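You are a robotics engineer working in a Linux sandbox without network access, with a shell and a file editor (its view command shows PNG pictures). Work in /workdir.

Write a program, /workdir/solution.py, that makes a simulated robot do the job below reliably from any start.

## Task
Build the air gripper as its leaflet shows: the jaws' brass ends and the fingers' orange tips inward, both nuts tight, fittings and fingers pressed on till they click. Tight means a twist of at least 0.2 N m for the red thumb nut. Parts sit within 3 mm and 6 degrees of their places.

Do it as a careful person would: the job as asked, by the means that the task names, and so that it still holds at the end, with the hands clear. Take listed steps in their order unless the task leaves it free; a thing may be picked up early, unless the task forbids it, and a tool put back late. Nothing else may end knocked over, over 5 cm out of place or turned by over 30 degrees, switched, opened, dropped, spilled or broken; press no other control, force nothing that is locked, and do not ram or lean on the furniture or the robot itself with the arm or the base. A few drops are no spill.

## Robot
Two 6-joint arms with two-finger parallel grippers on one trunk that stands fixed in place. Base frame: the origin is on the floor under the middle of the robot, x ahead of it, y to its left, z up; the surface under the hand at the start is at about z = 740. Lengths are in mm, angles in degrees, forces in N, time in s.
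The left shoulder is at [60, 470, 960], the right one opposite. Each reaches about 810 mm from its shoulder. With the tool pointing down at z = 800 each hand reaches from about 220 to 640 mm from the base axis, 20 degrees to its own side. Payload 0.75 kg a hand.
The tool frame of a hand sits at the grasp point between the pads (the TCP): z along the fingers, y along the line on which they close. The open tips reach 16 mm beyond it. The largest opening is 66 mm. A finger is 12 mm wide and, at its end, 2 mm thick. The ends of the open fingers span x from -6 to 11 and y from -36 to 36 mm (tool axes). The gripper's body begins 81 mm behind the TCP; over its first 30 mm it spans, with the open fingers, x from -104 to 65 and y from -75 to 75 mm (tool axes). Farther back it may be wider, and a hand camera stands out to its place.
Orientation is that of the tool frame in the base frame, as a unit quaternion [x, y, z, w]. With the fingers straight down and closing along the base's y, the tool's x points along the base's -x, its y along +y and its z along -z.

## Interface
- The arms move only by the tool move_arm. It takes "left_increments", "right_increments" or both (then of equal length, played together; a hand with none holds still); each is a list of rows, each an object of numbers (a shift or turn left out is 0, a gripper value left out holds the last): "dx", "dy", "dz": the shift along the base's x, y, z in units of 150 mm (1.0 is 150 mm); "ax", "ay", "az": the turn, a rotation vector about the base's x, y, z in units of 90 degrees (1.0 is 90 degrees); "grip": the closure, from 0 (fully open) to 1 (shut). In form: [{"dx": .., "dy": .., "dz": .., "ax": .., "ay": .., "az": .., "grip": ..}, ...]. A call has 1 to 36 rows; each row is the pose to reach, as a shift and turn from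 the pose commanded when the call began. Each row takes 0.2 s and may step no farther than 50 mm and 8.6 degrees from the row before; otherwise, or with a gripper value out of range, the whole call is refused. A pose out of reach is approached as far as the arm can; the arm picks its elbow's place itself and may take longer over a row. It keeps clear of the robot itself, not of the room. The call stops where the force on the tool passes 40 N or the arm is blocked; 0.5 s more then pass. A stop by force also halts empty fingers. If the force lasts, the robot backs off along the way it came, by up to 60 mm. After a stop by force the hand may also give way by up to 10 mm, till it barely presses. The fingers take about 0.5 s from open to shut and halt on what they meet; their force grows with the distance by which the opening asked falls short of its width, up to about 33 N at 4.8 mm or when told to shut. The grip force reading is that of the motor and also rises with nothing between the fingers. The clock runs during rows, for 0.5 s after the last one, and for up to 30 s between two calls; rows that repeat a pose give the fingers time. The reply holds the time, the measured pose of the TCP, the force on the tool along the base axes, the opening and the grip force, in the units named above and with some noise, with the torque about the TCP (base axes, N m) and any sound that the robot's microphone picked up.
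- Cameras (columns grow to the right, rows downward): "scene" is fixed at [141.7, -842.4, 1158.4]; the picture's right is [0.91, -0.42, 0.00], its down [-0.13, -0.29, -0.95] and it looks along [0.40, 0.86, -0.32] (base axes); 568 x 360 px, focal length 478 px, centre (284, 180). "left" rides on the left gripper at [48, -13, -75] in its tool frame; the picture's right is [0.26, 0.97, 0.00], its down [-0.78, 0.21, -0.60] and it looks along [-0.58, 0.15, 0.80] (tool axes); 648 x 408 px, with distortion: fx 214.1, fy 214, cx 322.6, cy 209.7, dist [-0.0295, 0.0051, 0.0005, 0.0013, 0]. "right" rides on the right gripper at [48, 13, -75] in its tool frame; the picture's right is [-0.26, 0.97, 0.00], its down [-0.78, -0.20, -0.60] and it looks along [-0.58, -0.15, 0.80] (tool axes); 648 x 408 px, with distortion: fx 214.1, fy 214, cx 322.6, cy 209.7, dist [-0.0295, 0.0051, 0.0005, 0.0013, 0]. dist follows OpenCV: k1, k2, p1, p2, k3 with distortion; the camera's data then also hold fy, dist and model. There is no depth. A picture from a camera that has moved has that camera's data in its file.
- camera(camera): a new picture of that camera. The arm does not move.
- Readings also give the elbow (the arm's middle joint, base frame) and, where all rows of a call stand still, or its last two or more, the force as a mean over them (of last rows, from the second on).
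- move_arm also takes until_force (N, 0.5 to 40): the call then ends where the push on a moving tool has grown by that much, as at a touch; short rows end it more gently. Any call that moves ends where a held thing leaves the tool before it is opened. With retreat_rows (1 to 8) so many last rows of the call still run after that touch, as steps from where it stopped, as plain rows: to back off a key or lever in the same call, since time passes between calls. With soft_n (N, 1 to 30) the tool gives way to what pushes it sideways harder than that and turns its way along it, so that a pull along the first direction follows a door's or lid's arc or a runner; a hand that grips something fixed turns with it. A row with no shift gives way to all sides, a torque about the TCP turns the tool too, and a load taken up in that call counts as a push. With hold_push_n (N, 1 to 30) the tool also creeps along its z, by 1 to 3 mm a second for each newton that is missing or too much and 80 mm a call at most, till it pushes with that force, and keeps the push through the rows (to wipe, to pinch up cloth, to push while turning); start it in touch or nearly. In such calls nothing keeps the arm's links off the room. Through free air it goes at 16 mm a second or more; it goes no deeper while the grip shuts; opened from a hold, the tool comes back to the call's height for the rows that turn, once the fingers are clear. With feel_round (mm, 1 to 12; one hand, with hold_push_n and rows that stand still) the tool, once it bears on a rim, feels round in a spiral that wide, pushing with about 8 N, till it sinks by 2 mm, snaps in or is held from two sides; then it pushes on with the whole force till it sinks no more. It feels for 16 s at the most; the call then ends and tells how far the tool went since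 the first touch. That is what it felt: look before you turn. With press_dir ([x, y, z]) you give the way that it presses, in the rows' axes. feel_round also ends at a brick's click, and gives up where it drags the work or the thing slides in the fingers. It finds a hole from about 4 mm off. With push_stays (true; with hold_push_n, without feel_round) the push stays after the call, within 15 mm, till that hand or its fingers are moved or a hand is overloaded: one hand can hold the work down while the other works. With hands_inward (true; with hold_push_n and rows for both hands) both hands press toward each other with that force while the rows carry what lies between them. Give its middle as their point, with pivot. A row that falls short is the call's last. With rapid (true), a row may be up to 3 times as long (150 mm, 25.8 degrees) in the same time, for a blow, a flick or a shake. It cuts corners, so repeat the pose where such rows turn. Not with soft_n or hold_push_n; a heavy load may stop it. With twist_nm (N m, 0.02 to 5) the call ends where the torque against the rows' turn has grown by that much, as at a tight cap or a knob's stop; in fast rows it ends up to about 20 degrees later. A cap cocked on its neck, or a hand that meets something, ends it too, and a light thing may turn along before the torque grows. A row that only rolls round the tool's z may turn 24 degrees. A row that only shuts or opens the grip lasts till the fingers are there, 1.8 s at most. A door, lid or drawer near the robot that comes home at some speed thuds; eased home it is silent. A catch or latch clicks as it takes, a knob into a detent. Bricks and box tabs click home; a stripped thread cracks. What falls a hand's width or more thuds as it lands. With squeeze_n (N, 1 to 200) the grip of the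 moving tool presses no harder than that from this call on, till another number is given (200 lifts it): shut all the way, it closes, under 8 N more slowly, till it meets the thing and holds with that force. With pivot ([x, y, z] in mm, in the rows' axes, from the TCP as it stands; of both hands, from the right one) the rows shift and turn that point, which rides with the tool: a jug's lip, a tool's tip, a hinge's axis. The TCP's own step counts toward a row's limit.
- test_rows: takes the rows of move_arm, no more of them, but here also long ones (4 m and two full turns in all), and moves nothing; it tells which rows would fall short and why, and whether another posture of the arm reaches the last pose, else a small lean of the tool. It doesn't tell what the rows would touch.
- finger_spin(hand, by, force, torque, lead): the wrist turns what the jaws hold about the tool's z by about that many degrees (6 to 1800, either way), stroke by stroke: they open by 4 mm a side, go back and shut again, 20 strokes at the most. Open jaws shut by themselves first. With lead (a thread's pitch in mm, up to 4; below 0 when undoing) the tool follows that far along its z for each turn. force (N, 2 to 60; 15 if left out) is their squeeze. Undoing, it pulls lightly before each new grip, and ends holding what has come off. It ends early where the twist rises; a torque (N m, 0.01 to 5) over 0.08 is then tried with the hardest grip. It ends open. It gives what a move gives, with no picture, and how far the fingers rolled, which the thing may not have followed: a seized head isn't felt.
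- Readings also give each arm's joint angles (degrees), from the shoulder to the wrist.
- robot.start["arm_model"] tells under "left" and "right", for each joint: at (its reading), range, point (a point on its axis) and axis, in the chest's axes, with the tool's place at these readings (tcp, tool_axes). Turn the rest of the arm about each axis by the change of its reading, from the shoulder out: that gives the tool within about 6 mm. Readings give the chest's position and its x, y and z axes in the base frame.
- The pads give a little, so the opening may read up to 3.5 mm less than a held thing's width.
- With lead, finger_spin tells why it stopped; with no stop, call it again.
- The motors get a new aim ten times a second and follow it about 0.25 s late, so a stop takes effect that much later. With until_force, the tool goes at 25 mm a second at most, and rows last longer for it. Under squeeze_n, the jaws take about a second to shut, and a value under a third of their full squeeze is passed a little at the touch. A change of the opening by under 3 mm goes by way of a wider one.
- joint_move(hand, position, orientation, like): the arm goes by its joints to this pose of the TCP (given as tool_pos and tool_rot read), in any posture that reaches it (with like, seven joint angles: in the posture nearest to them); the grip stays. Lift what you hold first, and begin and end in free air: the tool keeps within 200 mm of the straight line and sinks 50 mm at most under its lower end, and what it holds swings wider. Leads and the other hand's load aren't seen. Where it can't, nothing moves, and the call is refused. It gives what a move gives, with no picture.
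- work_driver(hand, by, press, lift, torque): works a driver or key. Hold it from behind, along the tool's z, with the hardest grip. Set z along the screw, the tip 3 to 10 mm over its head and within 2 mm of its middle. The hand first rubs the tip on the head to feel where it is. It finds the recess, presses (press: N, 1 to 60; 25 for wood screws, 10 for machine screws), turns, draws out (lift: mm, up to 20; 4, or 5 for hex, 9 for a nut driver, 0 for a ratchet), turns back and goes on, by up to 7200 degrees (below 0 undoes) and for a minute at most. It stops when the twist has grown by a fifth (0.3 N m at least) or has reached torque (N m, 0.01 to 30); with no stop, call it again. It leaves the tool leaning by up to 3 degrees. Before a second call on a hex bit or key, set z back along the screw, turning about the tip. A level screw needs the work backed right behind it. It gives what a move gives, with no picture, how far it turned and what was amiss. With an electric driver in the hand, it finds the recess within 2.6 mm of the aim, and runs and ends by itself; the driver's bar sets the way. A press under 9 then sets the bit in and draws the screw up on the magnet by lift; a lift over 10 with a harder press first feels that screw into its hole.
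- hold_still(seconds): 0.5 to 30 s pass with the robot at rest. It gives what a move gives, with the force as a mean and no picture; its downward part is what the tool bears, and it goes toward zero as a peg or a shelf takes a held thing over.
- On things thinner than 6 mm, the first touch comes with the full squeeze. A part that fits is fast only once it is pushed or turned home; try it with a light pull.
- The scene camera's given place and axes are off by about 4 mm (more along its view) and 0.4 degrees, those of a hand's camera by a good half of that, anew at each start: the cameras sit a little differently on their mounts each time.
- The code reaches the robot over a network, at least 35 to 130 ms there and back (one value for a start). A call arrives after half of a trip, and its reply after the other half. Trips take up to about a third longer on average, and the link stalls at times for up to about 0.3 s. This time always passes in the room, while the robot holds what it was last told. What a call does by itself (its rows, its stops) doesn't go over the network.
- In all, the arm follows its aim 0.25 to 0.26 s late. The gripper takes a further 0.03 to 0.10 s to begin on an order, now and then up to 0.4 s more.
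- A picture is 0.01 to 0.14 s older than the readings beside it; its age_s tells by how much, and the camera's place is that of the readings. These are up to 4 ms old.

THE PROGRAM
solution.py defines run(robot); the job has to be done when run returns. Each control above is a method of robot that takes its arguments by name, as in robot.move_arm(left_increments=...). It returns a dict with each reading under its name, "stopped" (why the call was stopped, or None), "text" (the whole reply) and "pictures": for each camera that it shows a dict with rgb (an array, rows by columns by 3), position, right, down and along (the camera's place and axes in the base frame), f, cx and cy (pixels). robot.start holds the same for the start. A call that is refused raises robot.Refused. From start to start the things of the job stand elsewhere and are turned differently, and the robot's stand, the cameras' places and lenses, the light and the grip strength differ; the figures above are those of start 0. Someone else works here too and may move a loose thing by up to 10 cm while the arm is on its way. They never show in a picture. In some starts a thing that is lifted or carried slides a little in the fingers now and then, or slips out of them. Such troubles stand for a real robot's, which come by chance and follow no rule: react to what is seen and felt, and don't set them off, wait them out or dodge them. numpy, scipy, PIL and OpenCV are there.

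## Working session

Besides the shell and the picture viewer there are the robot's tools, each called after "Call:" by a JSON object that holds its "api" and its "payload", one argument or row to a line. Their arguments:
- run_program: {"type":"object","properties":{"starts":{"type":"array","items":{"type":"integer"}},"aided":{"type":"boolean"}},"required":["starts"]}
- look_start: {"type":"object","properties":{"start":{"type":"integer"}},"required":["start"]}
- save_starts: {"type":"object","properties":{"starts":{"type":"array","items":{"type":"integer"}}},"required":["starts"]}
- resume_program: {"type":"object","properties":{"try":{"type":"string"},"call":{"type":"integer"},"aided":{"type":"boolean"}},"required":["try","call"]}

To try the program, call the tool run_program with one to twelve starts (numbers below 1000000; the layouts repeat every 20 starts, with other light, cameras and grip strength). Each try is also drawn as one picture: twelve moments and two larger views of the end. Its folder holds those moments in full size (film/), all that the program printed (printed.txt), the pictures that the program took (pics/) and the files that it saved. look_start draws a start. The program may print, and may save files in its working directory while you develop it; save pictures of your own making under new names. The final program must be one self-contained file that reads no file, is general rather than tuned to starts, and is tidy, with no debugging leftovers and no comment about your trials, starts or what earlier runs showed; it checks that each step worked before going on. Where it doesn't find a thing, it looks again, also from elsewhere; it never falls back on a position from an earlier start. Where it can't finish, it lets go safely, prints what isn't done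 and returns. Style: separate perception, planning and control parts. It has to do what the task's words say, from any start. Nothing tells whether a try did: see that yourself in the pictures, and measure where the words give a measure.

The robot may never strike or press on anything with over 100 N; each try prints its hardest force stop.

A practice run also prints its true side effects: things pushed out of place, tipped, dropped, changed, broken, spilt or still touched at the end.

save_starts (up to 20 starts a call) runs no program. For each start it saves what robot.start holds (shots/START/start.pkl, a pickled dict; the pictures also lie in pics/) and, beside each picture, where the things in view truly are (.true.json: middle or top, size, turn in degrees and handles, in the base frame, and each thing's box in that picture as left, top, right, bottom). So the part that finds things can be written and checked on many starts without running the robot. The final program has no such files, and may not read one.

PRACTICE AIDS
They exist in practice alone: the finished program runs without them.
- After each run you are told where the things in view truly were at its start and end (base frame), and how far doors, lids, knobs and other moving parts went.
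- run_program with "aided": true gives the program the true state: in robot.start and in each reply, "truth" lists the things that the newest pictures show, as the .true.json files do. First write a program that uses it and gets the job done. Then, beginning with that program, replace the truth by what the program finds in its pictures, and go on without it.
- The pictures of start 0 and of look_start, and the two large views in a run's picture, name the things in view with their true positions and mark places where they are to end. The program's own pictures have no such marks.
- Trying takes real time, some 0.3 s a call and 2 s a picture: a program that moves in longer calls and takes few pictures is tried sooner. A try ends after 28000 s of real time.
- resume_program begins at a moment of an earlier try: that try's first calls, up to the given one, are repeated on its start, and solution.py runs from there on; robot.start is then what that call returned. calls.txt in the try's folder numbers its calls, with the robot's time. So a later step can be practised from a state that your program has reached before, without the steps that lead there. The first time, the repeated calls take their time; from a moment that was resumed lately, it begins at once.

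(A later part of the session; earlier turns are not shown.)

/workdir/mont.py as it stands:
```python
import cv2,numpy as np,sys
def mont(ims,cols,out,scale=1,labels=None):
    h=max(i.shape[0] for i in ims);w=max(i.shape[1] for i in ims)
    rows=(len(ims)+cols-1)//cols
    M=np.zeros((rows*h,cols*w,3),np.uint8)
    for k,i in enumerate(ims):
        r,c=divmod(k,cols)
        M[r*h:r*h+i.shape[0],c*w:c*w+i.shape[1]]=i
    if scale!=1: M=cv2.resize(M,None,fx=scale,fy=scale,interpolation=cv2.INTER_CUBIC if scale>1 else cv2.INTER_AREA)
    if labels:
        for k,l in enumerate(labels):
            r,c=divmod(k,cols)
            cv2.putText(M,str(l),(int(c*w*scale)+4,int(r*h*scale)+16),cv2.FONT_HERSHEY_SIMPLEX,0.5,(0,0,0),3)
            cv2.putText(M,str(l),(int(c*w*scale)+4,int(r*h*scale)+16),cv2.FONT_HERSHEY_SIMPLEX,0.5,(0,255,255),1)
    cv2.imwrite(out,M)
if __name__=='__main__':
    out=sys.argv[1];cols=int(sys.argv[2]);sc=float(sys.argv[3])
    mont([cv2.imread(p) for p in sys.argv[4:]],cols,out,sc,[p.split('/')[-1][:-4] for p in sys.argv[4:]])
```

View /workdir/v/a.png

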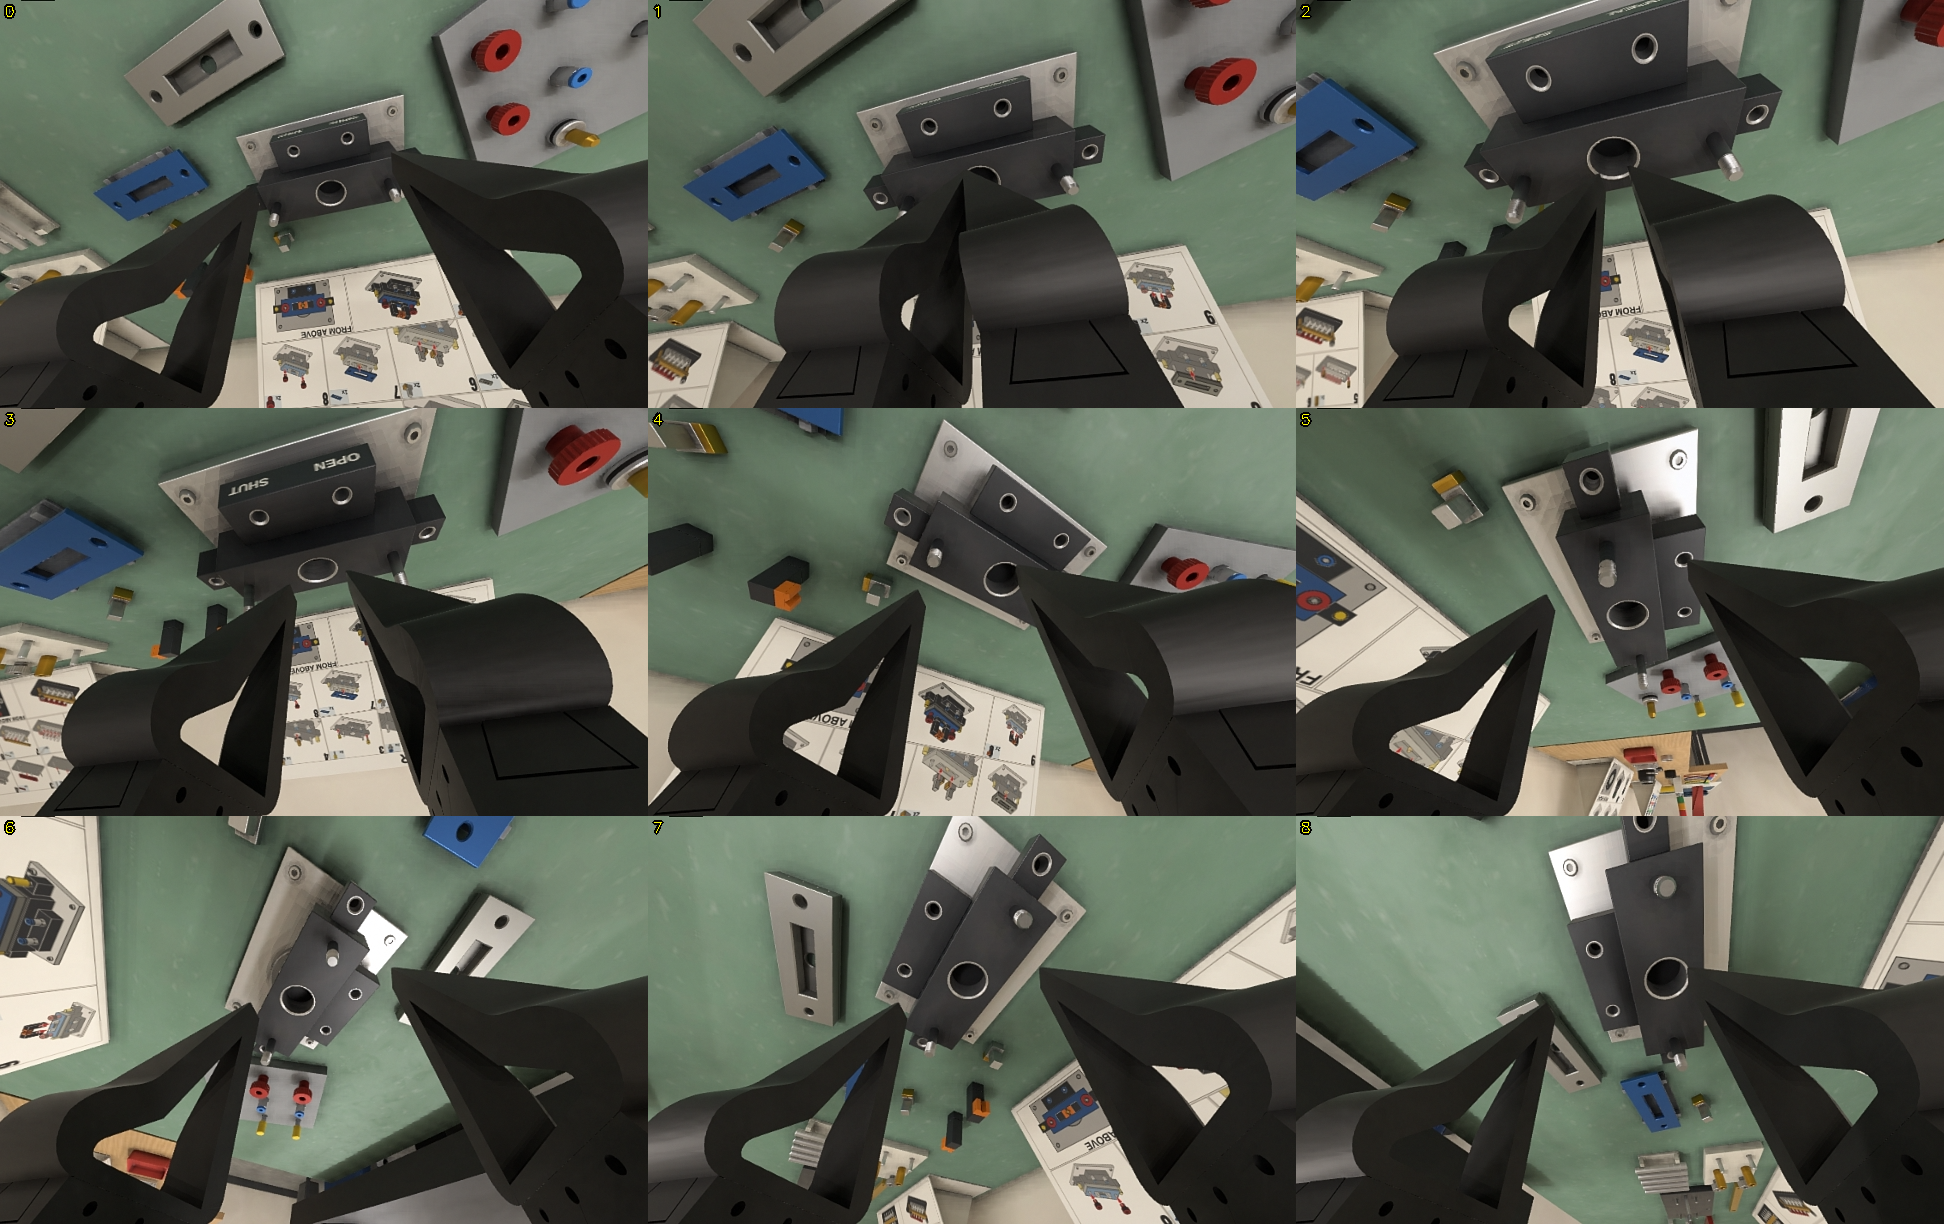

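View /workdir/v/b.png

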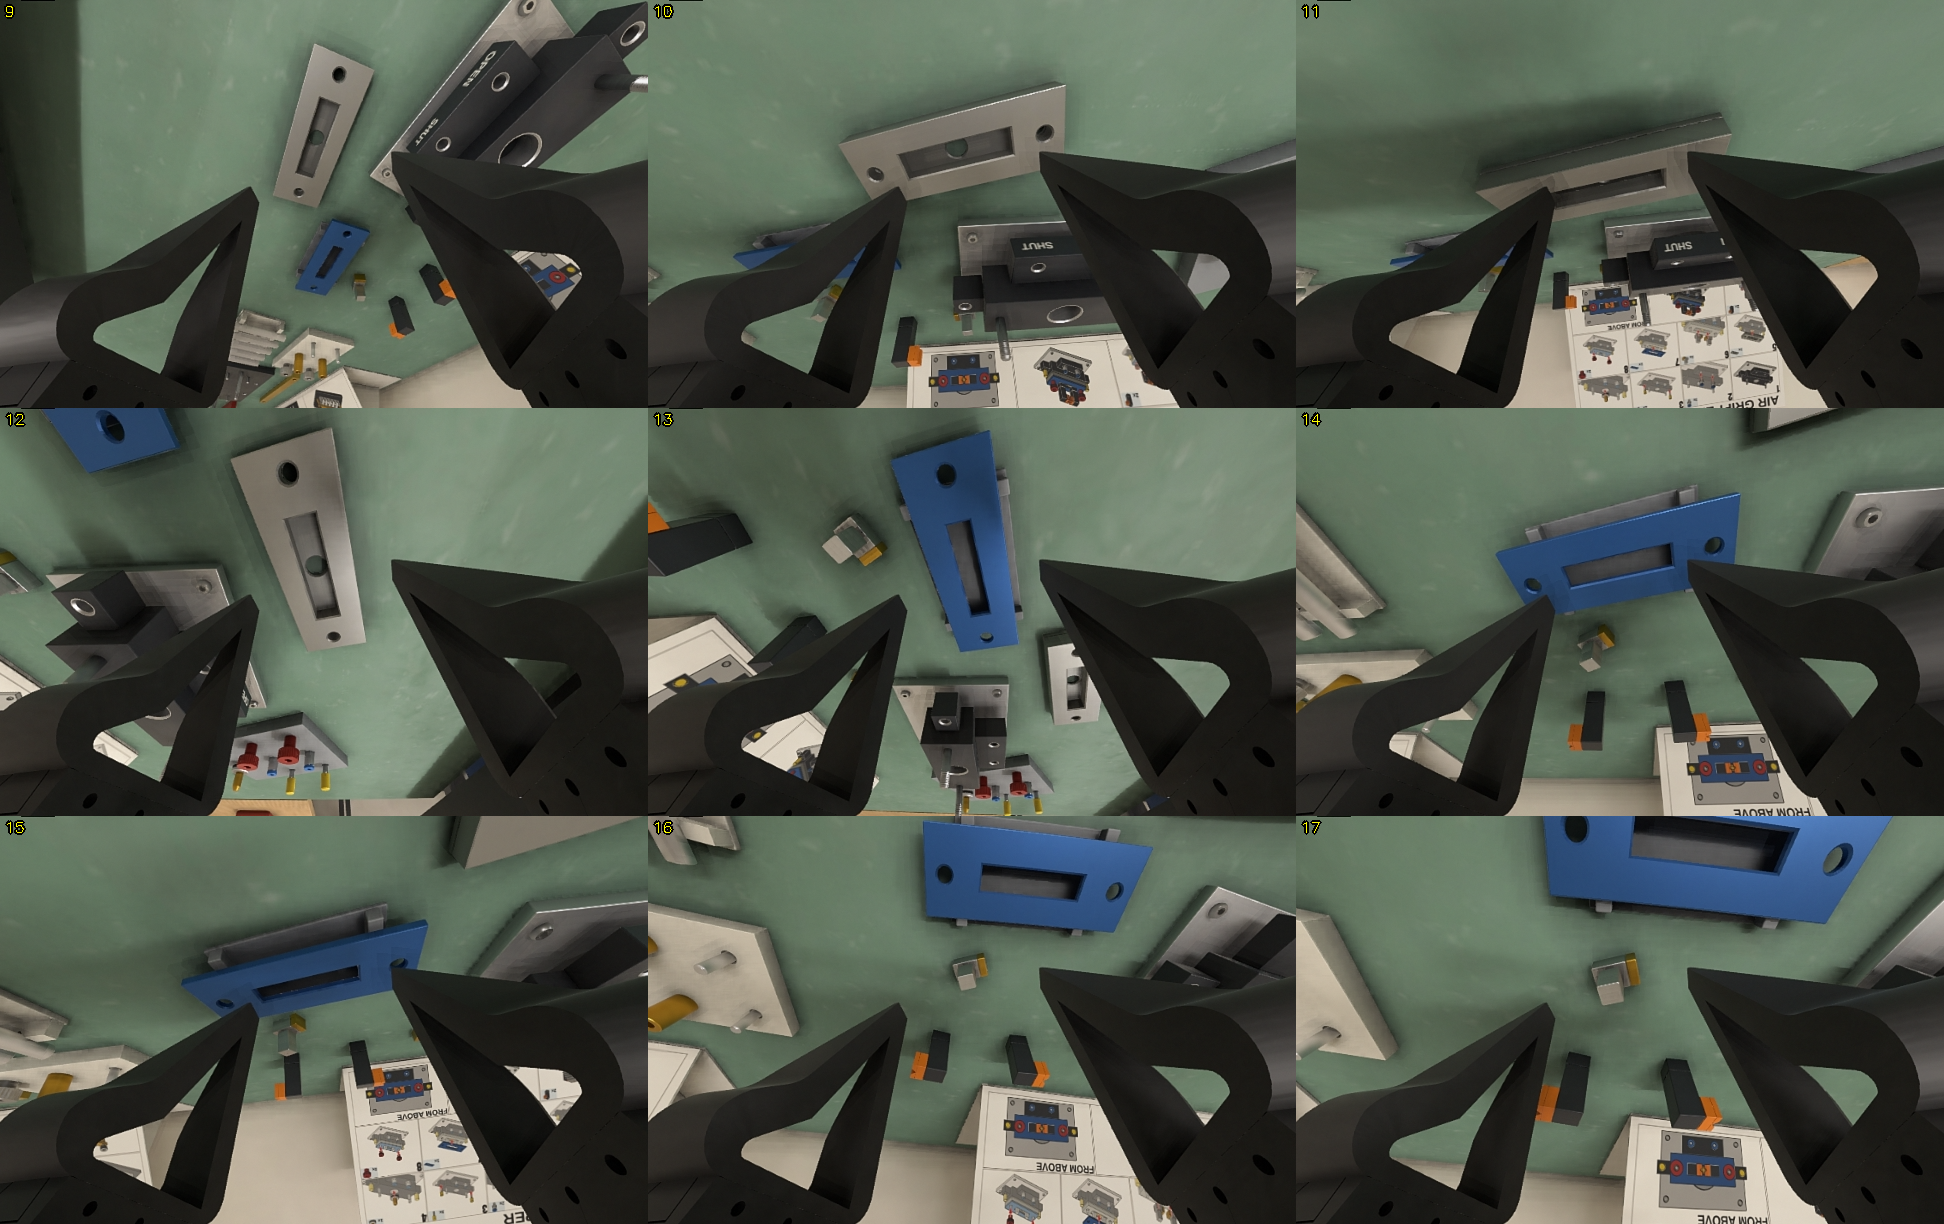

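View /workdir/v/c.png

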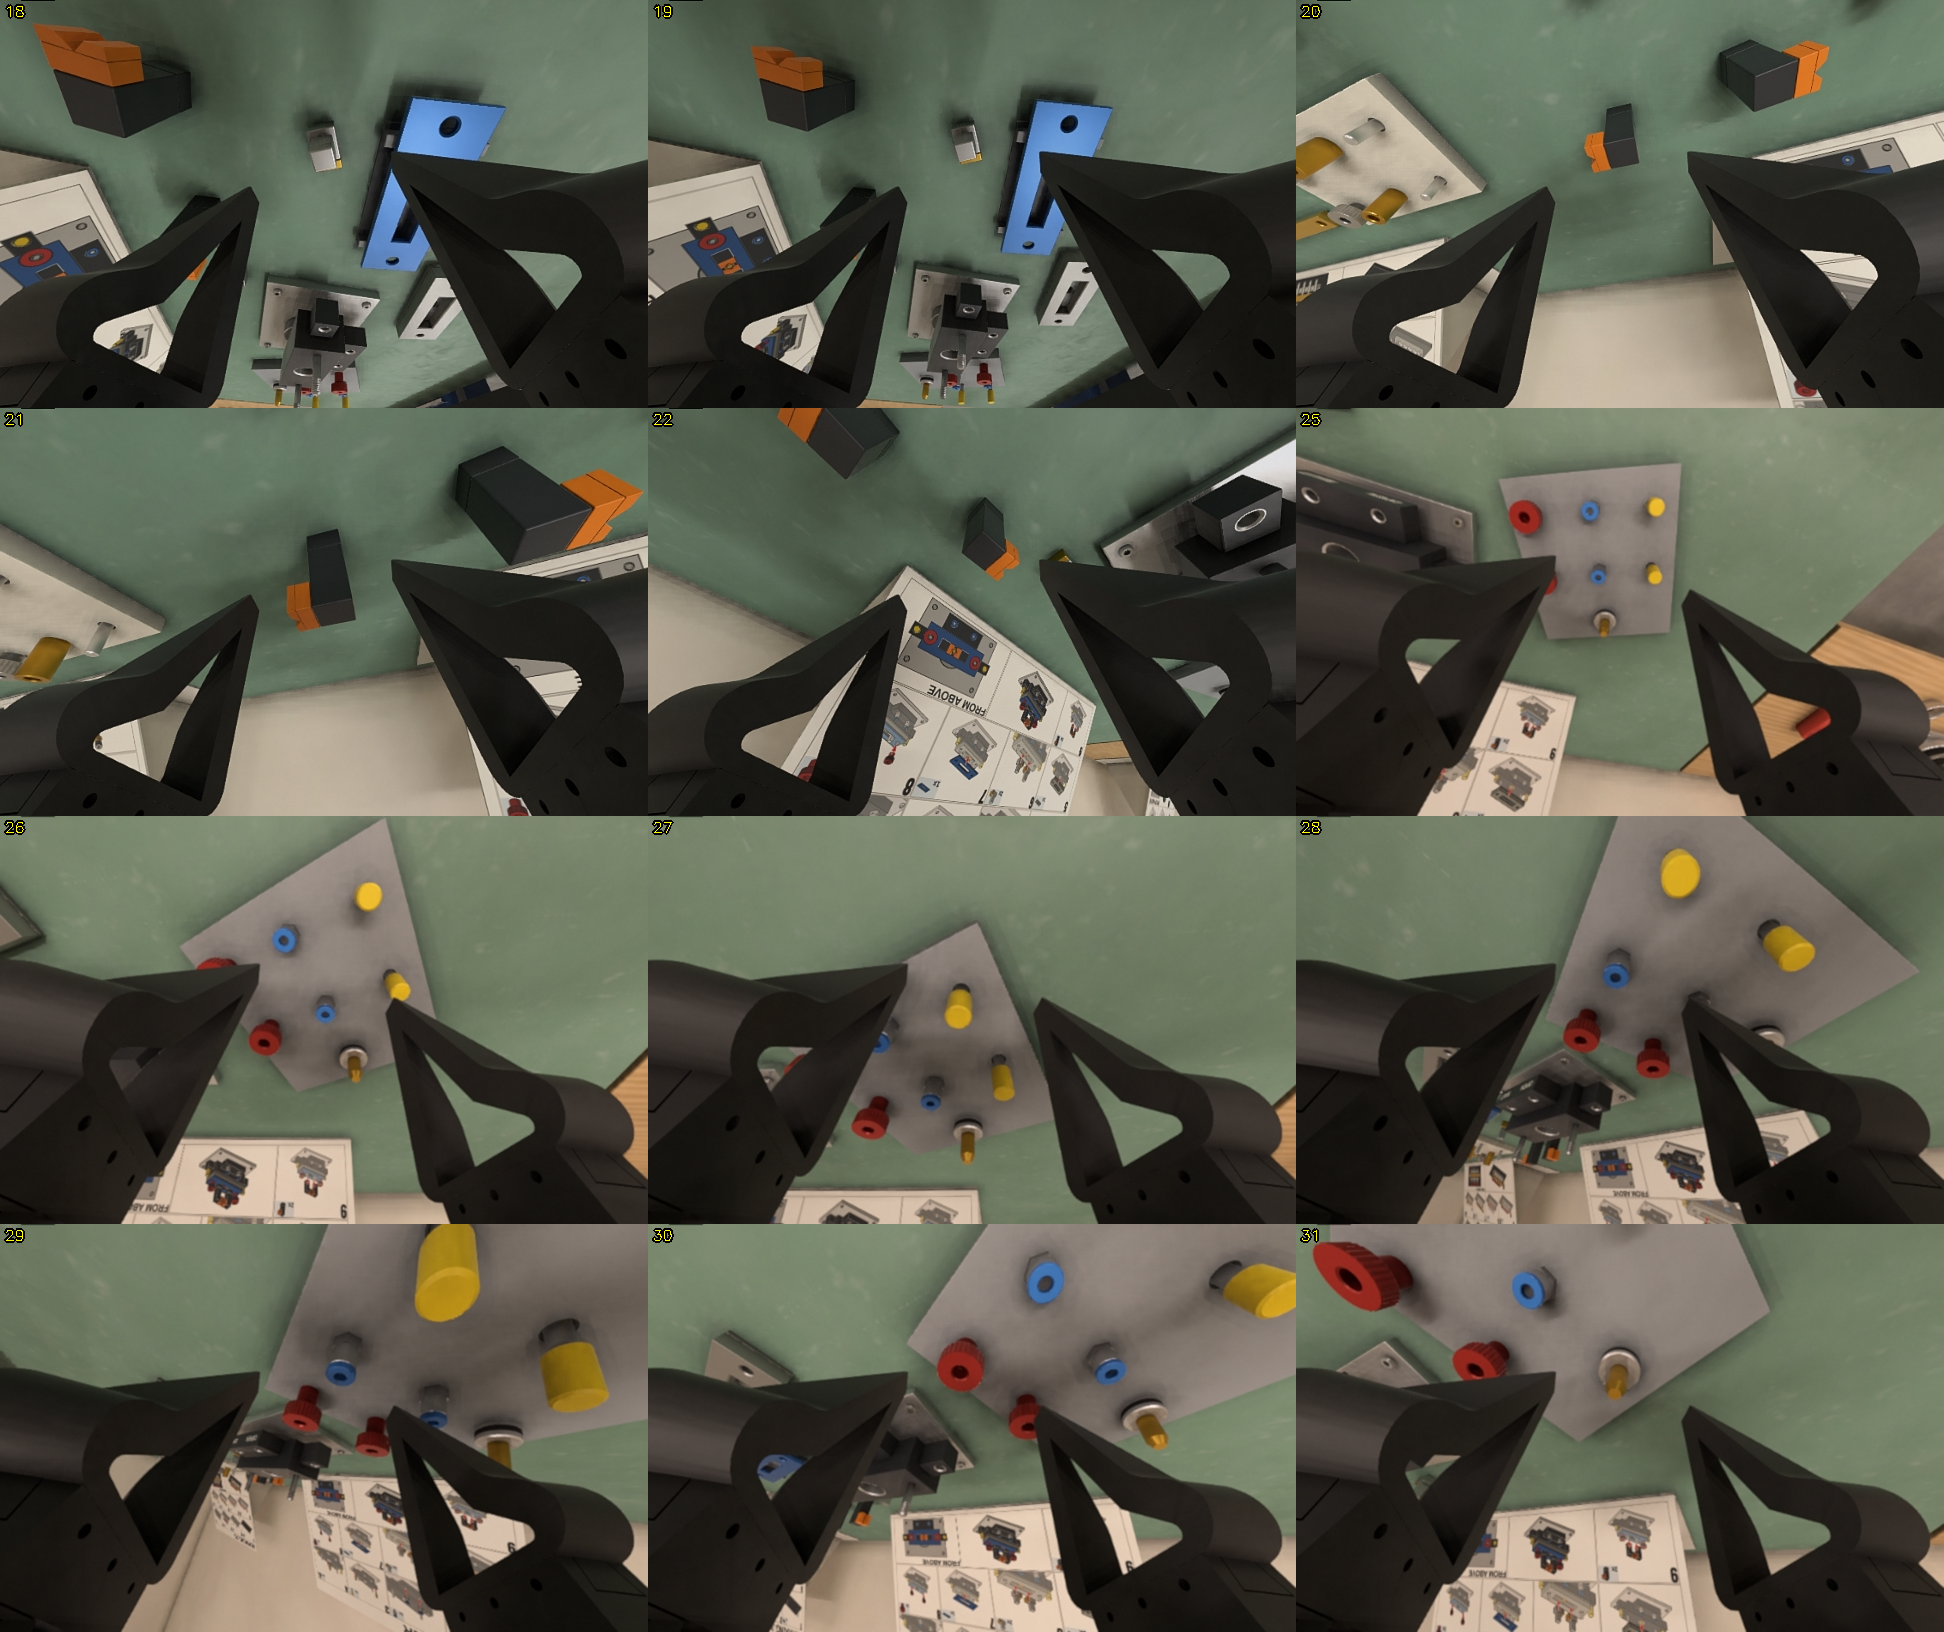

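```bash
cd /workdir; python3 -c "
import pickle
from mont import *
L=pickle.load(open('runs/003_start0/log.pkl','rb'))
C=[l[3]['rgb'][:,:,::-1] for l in L if l[0]=='cam']
def cr(i,x,y,s=50): 
    a=C[i][max(0,y-s):y+s,max(0,x-s):x+s]
    return cv2.resize(a,(400,400),interpolation=cv2.INTER_CUBIC)
mont([cr(13,205,135,45),cr(5,162,92,45),cr(17,320,165,40),cr(2,438,160,40),cr(2,348,50,30),cr(2,317,157,40),cr(3,590,55,55),cr(0,575,130,35),cr(29,345,135,40),cr(29,570,140,60),cr(30,495,200,40),cr(21,550,105,100)],4,'v/a.png',1)
"
```

```text
(no output)
```

View /workdir/v/a.png

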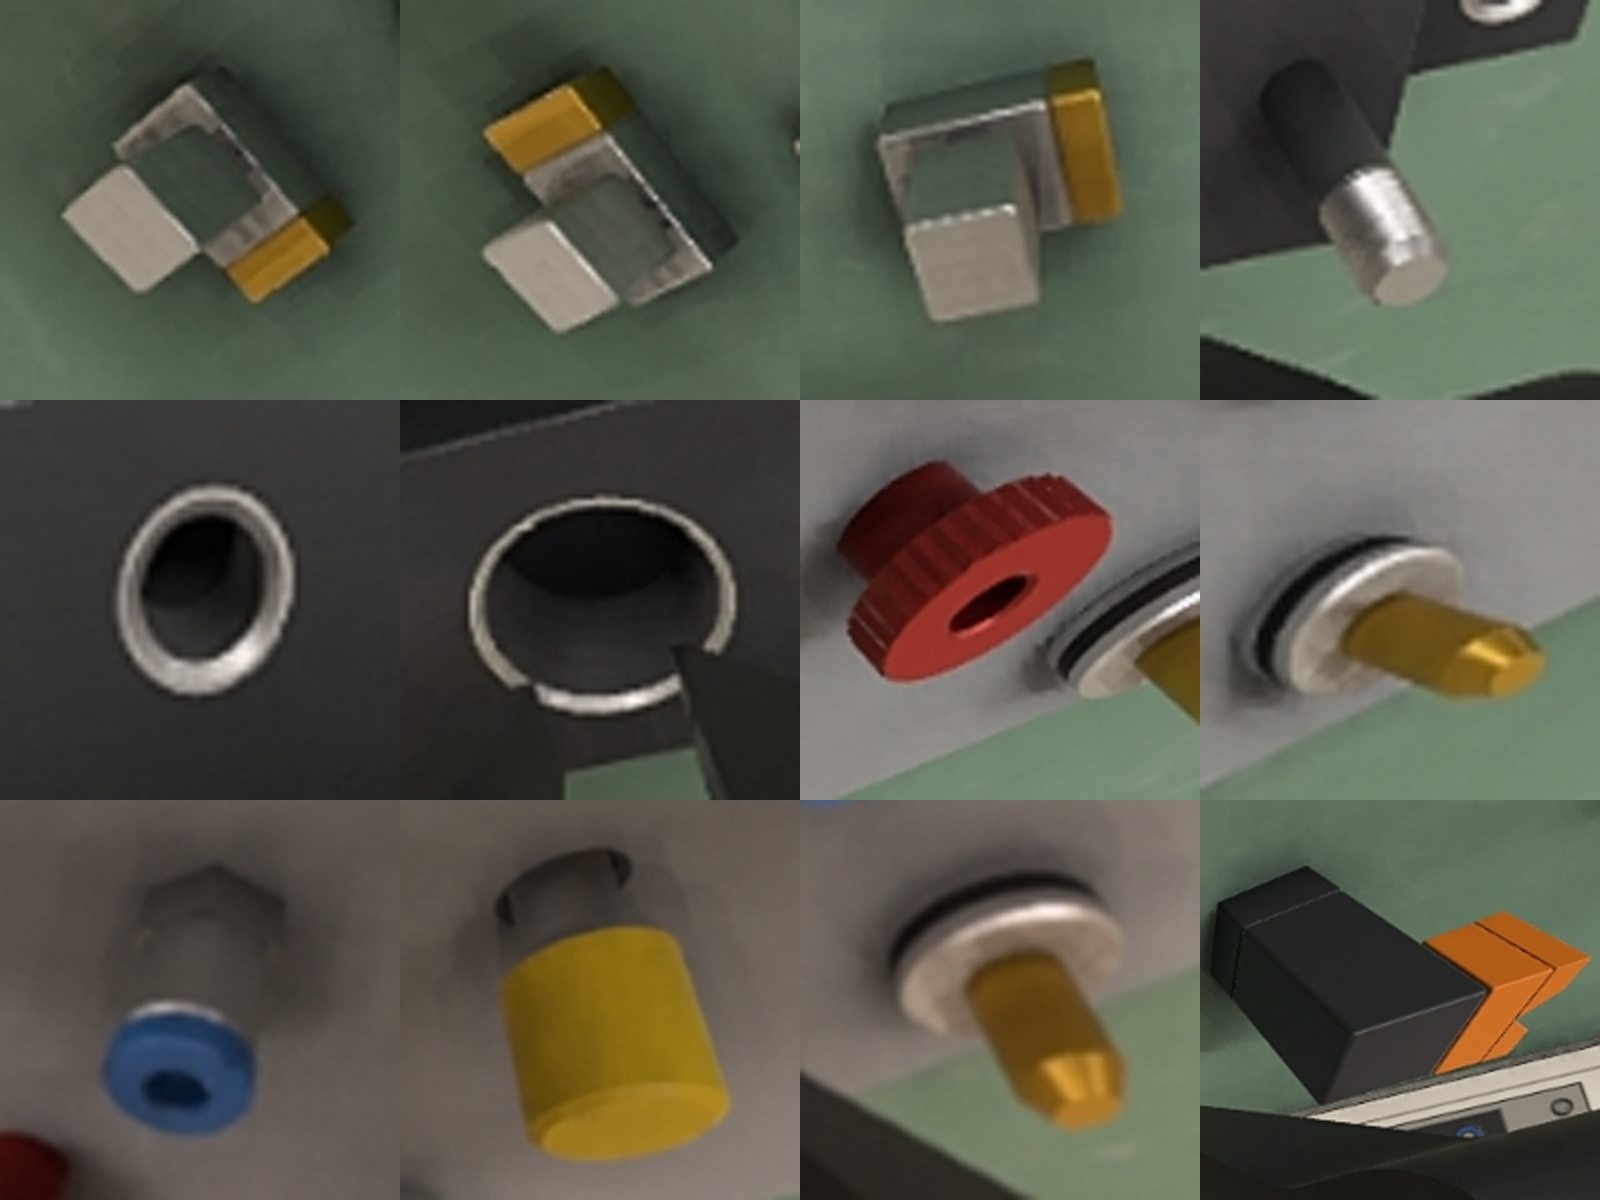

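```bash
cd /workdir; cat > ba0.py <<'EOF'
import pickle,numpy as np
from scipy.optimize import least_squares
from scipy.spatial.transform import Rotation as Rot
L=pickle.load(open('runs/003_start0/log.pkl','rb'))
C=[l[3] for l in L if l[0]=='cam']
def T_of(p):
    T=np.eye(4);T[:3,:3]=Rot.from_matrix(np.c_[p['right'],p['down'],p['along']]).as_matrix();T[:3,3]=p['position'];return T
def proj(p,T,P):
    c=(P-T[:3,3])@T[:3,:3];x=c[:,0]/c[:,2];y=c[:,1]/c[:,2];r2=x*x+y*y
    k1,k2,p1,p2,k3=p['dist'];g=1+k1*r2+k2*r2*r2
    return np.c_[(x*g+2*p1*x*y+p2*(r2+2*x*x))*p['f']+p['cx'],(y*g+p1*(r2+2*y*y)+2*p2*x*y)*p['fy']+p['cy']]
obs={0:dict(b=(331,192),pm=(293,151),pp=(347,138),cmm=(237,131),cmp=(404,95),smm=(251,146),smp=(392,111),tm=(274,220),tp=(395,196),gm=(155,96),gp=(255,29),Pm=(123,195),Pp=(187,168),n1=(502,50),n2=(511,119),f2=(580,77)),
2:dict(b=(317,157),pm=(242,78),pp=(348,48),sm=(192,176),sp=(461,113),tm=(218,216),tp=(438,172),cmm=(139,53),smm=(170,72)),
3:dict(b=(318,162),pm=(259,109),pp=(342,87),sm=(217,173),sp=(426,124),cmm=(159,76),smm=(187,89),smp=(414,26),n2=(590,56)),
4:dict(pm=(360,93),pp=(413,132),sm=(255,109),tm=(287,151),b=(353,171),cmm=(296,13),cmp=(459,139),cpm=(239,158),smm=(302,40),spm=(253,152),smp=(447,137),n2=(542,167)),
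5:dict(sm=(295,73),tm=(312,166),b=(332,206),pm=(388,151),pp=(389,204),tp=(349,274),cmm=(401,21),cpm=(207,78),smm=(383,51),spm=(232,93),spp=(299,229),gp=(517,95),n1=(421,262),n2=(374,277)),
6:dict(sm=(355,89),tm=(333,144),b=(297,184),pm=(355,178),pp=(326,214),tp=(266,243),cpm=(288,31),cmm=(407,121),cpp=(225,191),spm=(295,56),smm=(390,124),gm=(502,106),Pp=(464,14),n1=(302,281),n2=(259,275)),
7:dict(sp=(394,48),tp=(375,102),b=(319,163),pp=(285,94),pm=(257,154),tm=(281,232),cpp=(438,94),cmm=(228,180),smp=(317,15),spp=(419,95),smm=(241,178),gp=(152,85),gm=(161,195)),
8:dict(tp=(368,71),b=(370,161),pp=(298,133),pm=(316,194),tm=(384,246),cmp=(253,36),smp=(274,51),spp=(423,8),gm=(283,267))}
names=dict(bx=527,by=-126,yaw=0,zt=56,px=-36,py=22,zp=36,sy=78,zs=40,ty=52,ztop=90,cx=65,cy=70,zc=8,sx=54,syy=59,zsc=10,gy=52)
keys=list(names)
def pts(g):
    R=Rot.from_euler('z',g['yaw'],degrees=True).as_matrix();o=np.array([g['bx'],g['by'],740])
    d=dict(b=(0,0,g['zt']),pm=(g['px'],-g['py'],g['zp']),pp=(g['px'],g['py'],g['zp']),sm=(0,-g['sy'],g['zs']),sp=(0,g['sy'],g['zs']),tm=(0,-g['ty'],g['ztop']),tp=(0,g['ty'],g['ztop']))
    for a,sa in (('m',-1),('p',1)):
        for b,sb in (('m',-1),('p',1)):
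            d['c'+a+b]=(sa*g['cx'],sb*g['cy'],g['zc']);d['s'+a+b]=(sa*g['sx'],sb*g['syy'],g['zsc'])
    d={k:R@np.array(v)+o for k,v in d.items()}
    for n,c,y,z in (('g',(401,-202),102,756),('P',(494,-328),99,757)):
        u=np.array([np.cos(np.radians(y)),np.sin(np.radians(y)),0])
        d[n+'p']=np.array([*c,z])+u*g['ty'];d[n+'m']=np.array([*c,z])-u*g['ty']
    d['n1']=np.array([445,26,783.]);d['n2']=np.array([500,49,783.]);d['f2']=np.array([479,100,777.])
    return d
V=list(obs)
def res(x):
    g=dict(zip(keys,x));d=pts(g);out=[]
    for k,v in enumerate(V):
        e=x[len(keys)+6*k:][:6];T=T_of(C[v]);T[:3,:3]=Rot.from_rotvec(e[3:],degrees=True).as_matrix()@T[:3,:3];T[:3,3]+=e[:3]
        out+=list((proj(C[v],T,np.array([d[n] for n in obs[v]]))-np.array(list(obs[v].values()))-.5).ravel())+list(e[:3]/10)+list(e[3:]/5)
    return np.array(out)
s=least_squares(res,np.r_[list(names.values()),np.zeros(6*len(V))],loss='soft_l1')
print({k:round(float(v),1) for k,v in zip(keys,s.x)});print(s.x[len(keys):].reshape(-1,6).round(1));print(np.std(s.fun))
pickle.dump((V,s.x[len(keys):].reshape(-1,6)),open('ba0.pkl','wb'))
EOF
python3 ba0.py
```

```text
{'bx': 526.5, 'by': -119.8, 'yaw': -0.2, 'zt': 57.7, 'px': -43.3, 'py': 25.0, 'zp': 43.1, 'sy': 82.2, 'zs': 46.0, 'ty': 54.2, 'ztop': 84.6, 'cx': 59.6, 'cy': 84.6, 'zc': 10.2, 'sx': 48.4, 'syy': 73.6, 'zsc': 12.8, 'gy': 178.4}
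[[-12.4   6.3  -1.5   0.4  -3.2   1.4]
 [ -2.9   4.4  -1.8   0.6  -0.7   1.4]
 [ -3.7   5.7  -0.3   0.4   0.1   2.1]
 [ -1.8   2.6  -2.6   0.6  -0.9   0.3]
 [ -1.1   0.1  -1.3   0.9  -2.1   1.2]
 [ -0.4   0.5  -1.    1.2  -1.9   1.3]
 [ -4.6   3.3  -0.5   1.4  -1.1   1.1]
 [ -3.    5.1   1.7   1.8  -1.4   1.4]]
4.1433154054950245
```

```bash
mkdir -p /workdir/src; cd /workdir; cat > src/a_geometry.py <<'EOF'
"""Builds the air gripper of the leaflet with two arms, guided by the hand cameras.

The file has four parts: geometry, perception, planning and control.
Lengths are in mm, angles in degrees unless they are called radians, poses are 4 x 4 matrices.
"""
import itertools

import cv2
import numpy as np
from scipy import ndimage
from scipy.spatial.transform import Rotation

# ======================================================================================
# Geometry
# ======================================================================================

UP = np.array([0.0, 0.0, 1.0])
TABLE_Z = 740.0


def unit(v):
    v = np.asarray(v, float)
    return v / np.maximum(np.linalg.norm(v, axis=-1, keepdims=True), 1e-12)


def turn(vector):
    """Rotation matrix of a rotation vector in degrees."""
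    return cv2.Rodrigues(np.radians(np.asarray(vector, float)))[0]


def turn_vector(matrix):
    return Rotation.from_matrix(matrix[:3, :3]).as_rotvec(degrees=True)


def pose(position=(0, 0, 0), rotation=None):
    result = np.eye(4)
    result[:3, 3] = position
    if rotation is not None:
        result[:3, :3] = rotation
    return result


def upright(x, y, z, yaw=0.0):
    return pose((x, y, z), turn((0, 0, yaw)))


def inverse(frame):
    return pose(-frame[:3, :3].T @ frame[:3, 3], frame[:3, :3].T)


def apply(frame, points):
    return np.asarray(points, float) @ frame[:3, :3].T + frame[:3, 3]


def nudged(frame, step):
    """The pose shifted by step[:3] and turned about its own origin by step[3:], in outer axes."""
    return pose(frame[:3, 3] + step[:3], turn(step[3:]) @ frame[:3, :3])


def gap(goal, frame):
    """The step that nudges frame onto goal."""
    return np.r_[goal[:3, 3] - frame[:3, 3], turn_vector(goal[:3, :3] @ frame[:3, :3].T)]


def raised(frame, height):
    return pose(frame[:3, 3] + height * UP, frame[:3, :3])


def heading(vector):
    return float(np.degrees(np.arctan2(vector[1], vector[0])))


def yaw_of(frame):
    return heading(frame[:3, 0])


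def tilt_of(frame):
    return float(np.degrees(np.arccos(np.clip(frame[2, 2], -1, 1))))


def wrap(angle, period=360.0):
    return (angle + period / 2) % period - period / 2


def cross_matrix(v):
    """Matrices that form the cross product with each of the vectors."""
    x, y, z = np.moveaxis(np.asarray(v, float), -1, 0)
    o = np.zeros_like(x)
    return np.stack([np.stack(row, -1) for row in ((o, -z, y), (z, o, -x), (-y, x, o))], -2)
EOF
python3 - <<'EOF'
import pickle,numpy as np,cv2
from mont import *
L=pickle.load(open('runs/003_start0/log.pkl','rb'))
C=[l for l in L if l[0]=='cam']
print([c[4]['right_grip_width'] for c in C[:7]])
# finger silhouettes: median of open-finger pictures over starts and close-ups at several widths
def grid(im,x0,y0,x1,y1,s):
    a=cv2.resize(im[y0:y1,x0:x1],None,fx=s,fy=s,interpolation=cv2.INTER_CUBIC)
    a=(255*(a/255.)**0.55).astype(np.uint8)
    for x in range((x0+19)//20*20,x1,20):
        cv2.line(a,(int((x-x0+.5)*s),0),(int((x-x0+.5)*s),8),(0,0,255),1);cv2.putText(a,str(x),(int((x-x0)*s)-12,20),0,.4,(0,0,255),1)
    for y in range((y0+19)//20*20,y1,20):
        cv2.line(a,(0,int((y-y0+.5)*s)),(8,int((y-y0+.5)*s)),(0,0,255),1);cv2.putText(a,str(y),(10,int((y-y0)*s)+6),0,.4,(0,0,255),1)
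    return a
med=np.median([c[3]['rgb'][:,:,::-1] for c in C[5:23]],0).astype(np.uint8)
mont([grid(med,190,130,490,290,3),grid(C[3][3]['rgb'][:,:,::-1],190,130,490,290,3),grid(C[2][3]['rgb'][:,:,::-1],190,130,490,290,3),grid(C[1][3]['rgb'][:,:,::-1],190,130,490,290,3)],2,'v/a.png')
EOF
```

```text
[66.0, 0.0, 13.0, 26.1, 46.1, 66.0, 66.0]
```

View /workdir/v/a.png

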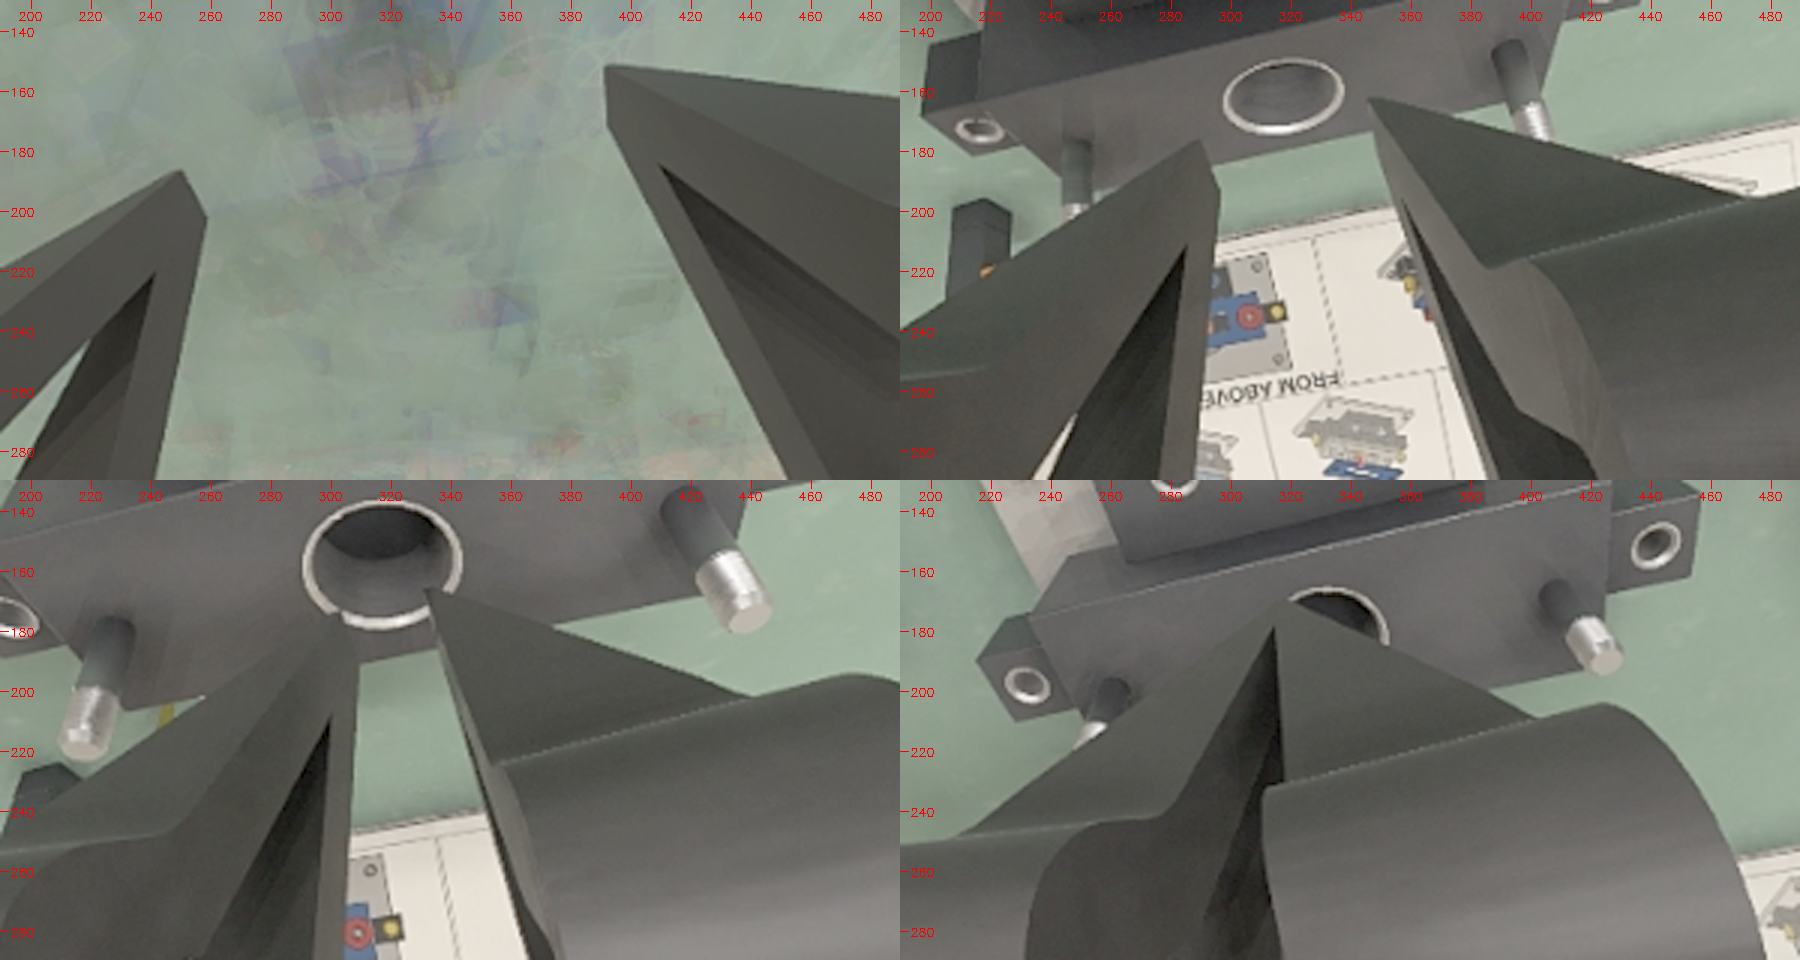

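```bash
cd /workdir; cat > fing0.py <<'EOF'
import pickle,numpy as np,cv2
from scipy.spatial.transform import Rotation as Rot
from scipy.optimize import least_squares
L=pickle.load(open('runs/003_start0/log.pkl','rb'))
C=[l for l in L if l[0]=='cam']
def T_of(p):
    T=np.eye(4);T[:3,:3]=Rot.from_matrix(np.c_[p['right'],p['down'],p['along']]).as_matrix();T[:3,3]=p['position'];return T
M={}
for h in ('left','right'):
    Ts=[]
    for c in C:
        if c[1]!=h: continue
        X=np.eye(4);X[:3,:3]=Rot.from_quat(c[4][h+'_tool_rot']).as_matrix();X[:3,3]=c[4][h+'_tool_pos']
        Ts.append(np.linalg.inv(X)@T_of(c[3]))
    Ts=np.array(Ts);print(h,Ts.mean(0).round(4),Ts[:,:3,3].std(0).round(2));M[h]=Ts.mean(0)
for s in range(6):
    d=pickle.load(open(f'shots/{s}/start.pkl','rb'))
    for h in ('right',):
        X=np.eye(4);X[:3,:3]=Rot.from_quat(d[h+'_tool_rot']).as_matrix();X[:3,3]=d[h+'_tool_pos']
        Y=np.linalg.inv(X)@T_of(d['pictures'][h]);print(s,Y[:3,3].round(1),Y[:3,2].round(3))
p=C[0][3]
def ray(px):
    K=np.array([[p['f'],0,p['cx']],[0,p['fy'],p['cy']],[0,0,1]])
    n=cv2.undistortPoints(np.array([[px]],float)+.5,K,p['dist'])[0,0]
    return M['right'][:3,:3]@np.r_[n,1]
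o=M['right'][:3,3]
def ony(px,y):
    r=ray(px);return (o+r*(y-o[1])/r[1]).round(1)
for px in [(391.5,151.5),(392,171),(452,289),(510,380),(410,184),(489,198)]: print(px,ony(px,33))
for px in [(250,186.5),(258.5,201.5),(241,289),(222,385),(241,220),(190,243)]: print(px,ony(px,-33))
def tri(obs):
    def f(X): return np.concatenate([np.cross(ray(px)/np.linalg.norm(ray(px)),np.array([X[0],s*(X[1]+w/2),X[2]])-o) for px,s,w in obs])
    r=least_squares(f,[0,0,0]);return r.x.round(2),np.abs(r.fun).max().round(2)
print('front',tri([((391.5,151.5),1,66),((346,162),1,26.1),((331.5,165.5),1,13),((250,186.5),-1,66),((290,176),-1,26.1)]))
print('back',tri([((392,171),1,66),((258.5,201.5),-1,66),((296,193),-1,26.1)]))
print('knee in',tri([((386,218),1,26.1),((353,224),1,13),((318,231),1,0)]))
print('knee out',tri([((471,196),1,26.1),((441,202),1,13),((403,209),1,0),((209,248),-1,0)]))
ims=[]
for s in range(20):
    d=pickle.load(open(f'shots/{s}/start.pkl','rb'))
    ims.append(cv2.resize(d['pictures']['right']['rgb'][135:225,230:420,::-1],None,fx=2,fy=2))
from mont import *
mont(ims,5,'v/a.png')
EOF
python3 fing0.py
```

```text
left [[ 2.57200e-01 -7.75300e-01 -5.76900e-01  4.84092e+01]
 [ 9.66400e-01  2.06100e-01  1.53900e-01 -1.30590e+01]
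 [-5.00000e-04 -5.97000e-01  8.02200e-01 -7.40415e+01]
 [ 0.00000e+00  0.00000e+00  0.00000e+00  1.00000e+00]] [0.24 0.17 0.32]
right [[-2.54800e-01 -7.75700e-01 -5.77400e-01  4.77370e+01]
 [ 9.67000e-01 -2.04300e-01 -1.52300e-01  1.27435e+01]
 [ 2.00000e-04 -5.97200e-01  8.02100e-01 -7.44078e+01]
 [ 0.00000e+00  0.00000e+00  0.00000e+00  1.00000e+00]] [0.16 0.19 0.14]
0 [ 47.7  12.9 -74.4] [-0.578 -0.153  0.802]
1 [ 47.6  12.6 -74.4] [-0.576 -0.152  0.803]
2 [ 47.8  12.6 -74.1] [-0.576 -0.153  0.803]
3 [ 47.6  12.7 -74.5] [-0.575 -0.152  0.804]
4 [ 47.8  13.1 -74.5] [-0.577 -0.154  0.802]
5 [ 47.7  12.9 -74.2] [-0.577 -0.153  0.802]
(391.5, 151.5) [ 5.9 33.  15.3]
(392, 171) [-4.9 33.  17.2]
(452, 289) [ -9.4  33.  -42.3]
(510, 380) [ -5.2  33.  -63. ]
(410, 184) [ 3.5 33.  -9. ]
(489, 198) [ 23.8  33.  -47.3]
(250, 186.5) [  6.9 -33.   12.1]
(258.5, 201.5) [ -2.2 -33.   12.6]
(241, 289) [-11.2 -33.  -30.3]
(222, 385) [-16.5 -33.  -57. ]
(241, 220) [  3.  -33.   -7.9]
(190, 243) [ 16.3 -33.  -33.5]
front (array([ 7.33, -0.26, 12.05]), np.float64(0.41))
back (array([-0.85, -1.07, 10.14]), np.float64(0.59))
knee in (array([ 20.66,   4.91, -43.62]), np.float64(0.19))
knee out (array([ 18.93,  22.1 , -40.18]), np.float64(0.42))
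```

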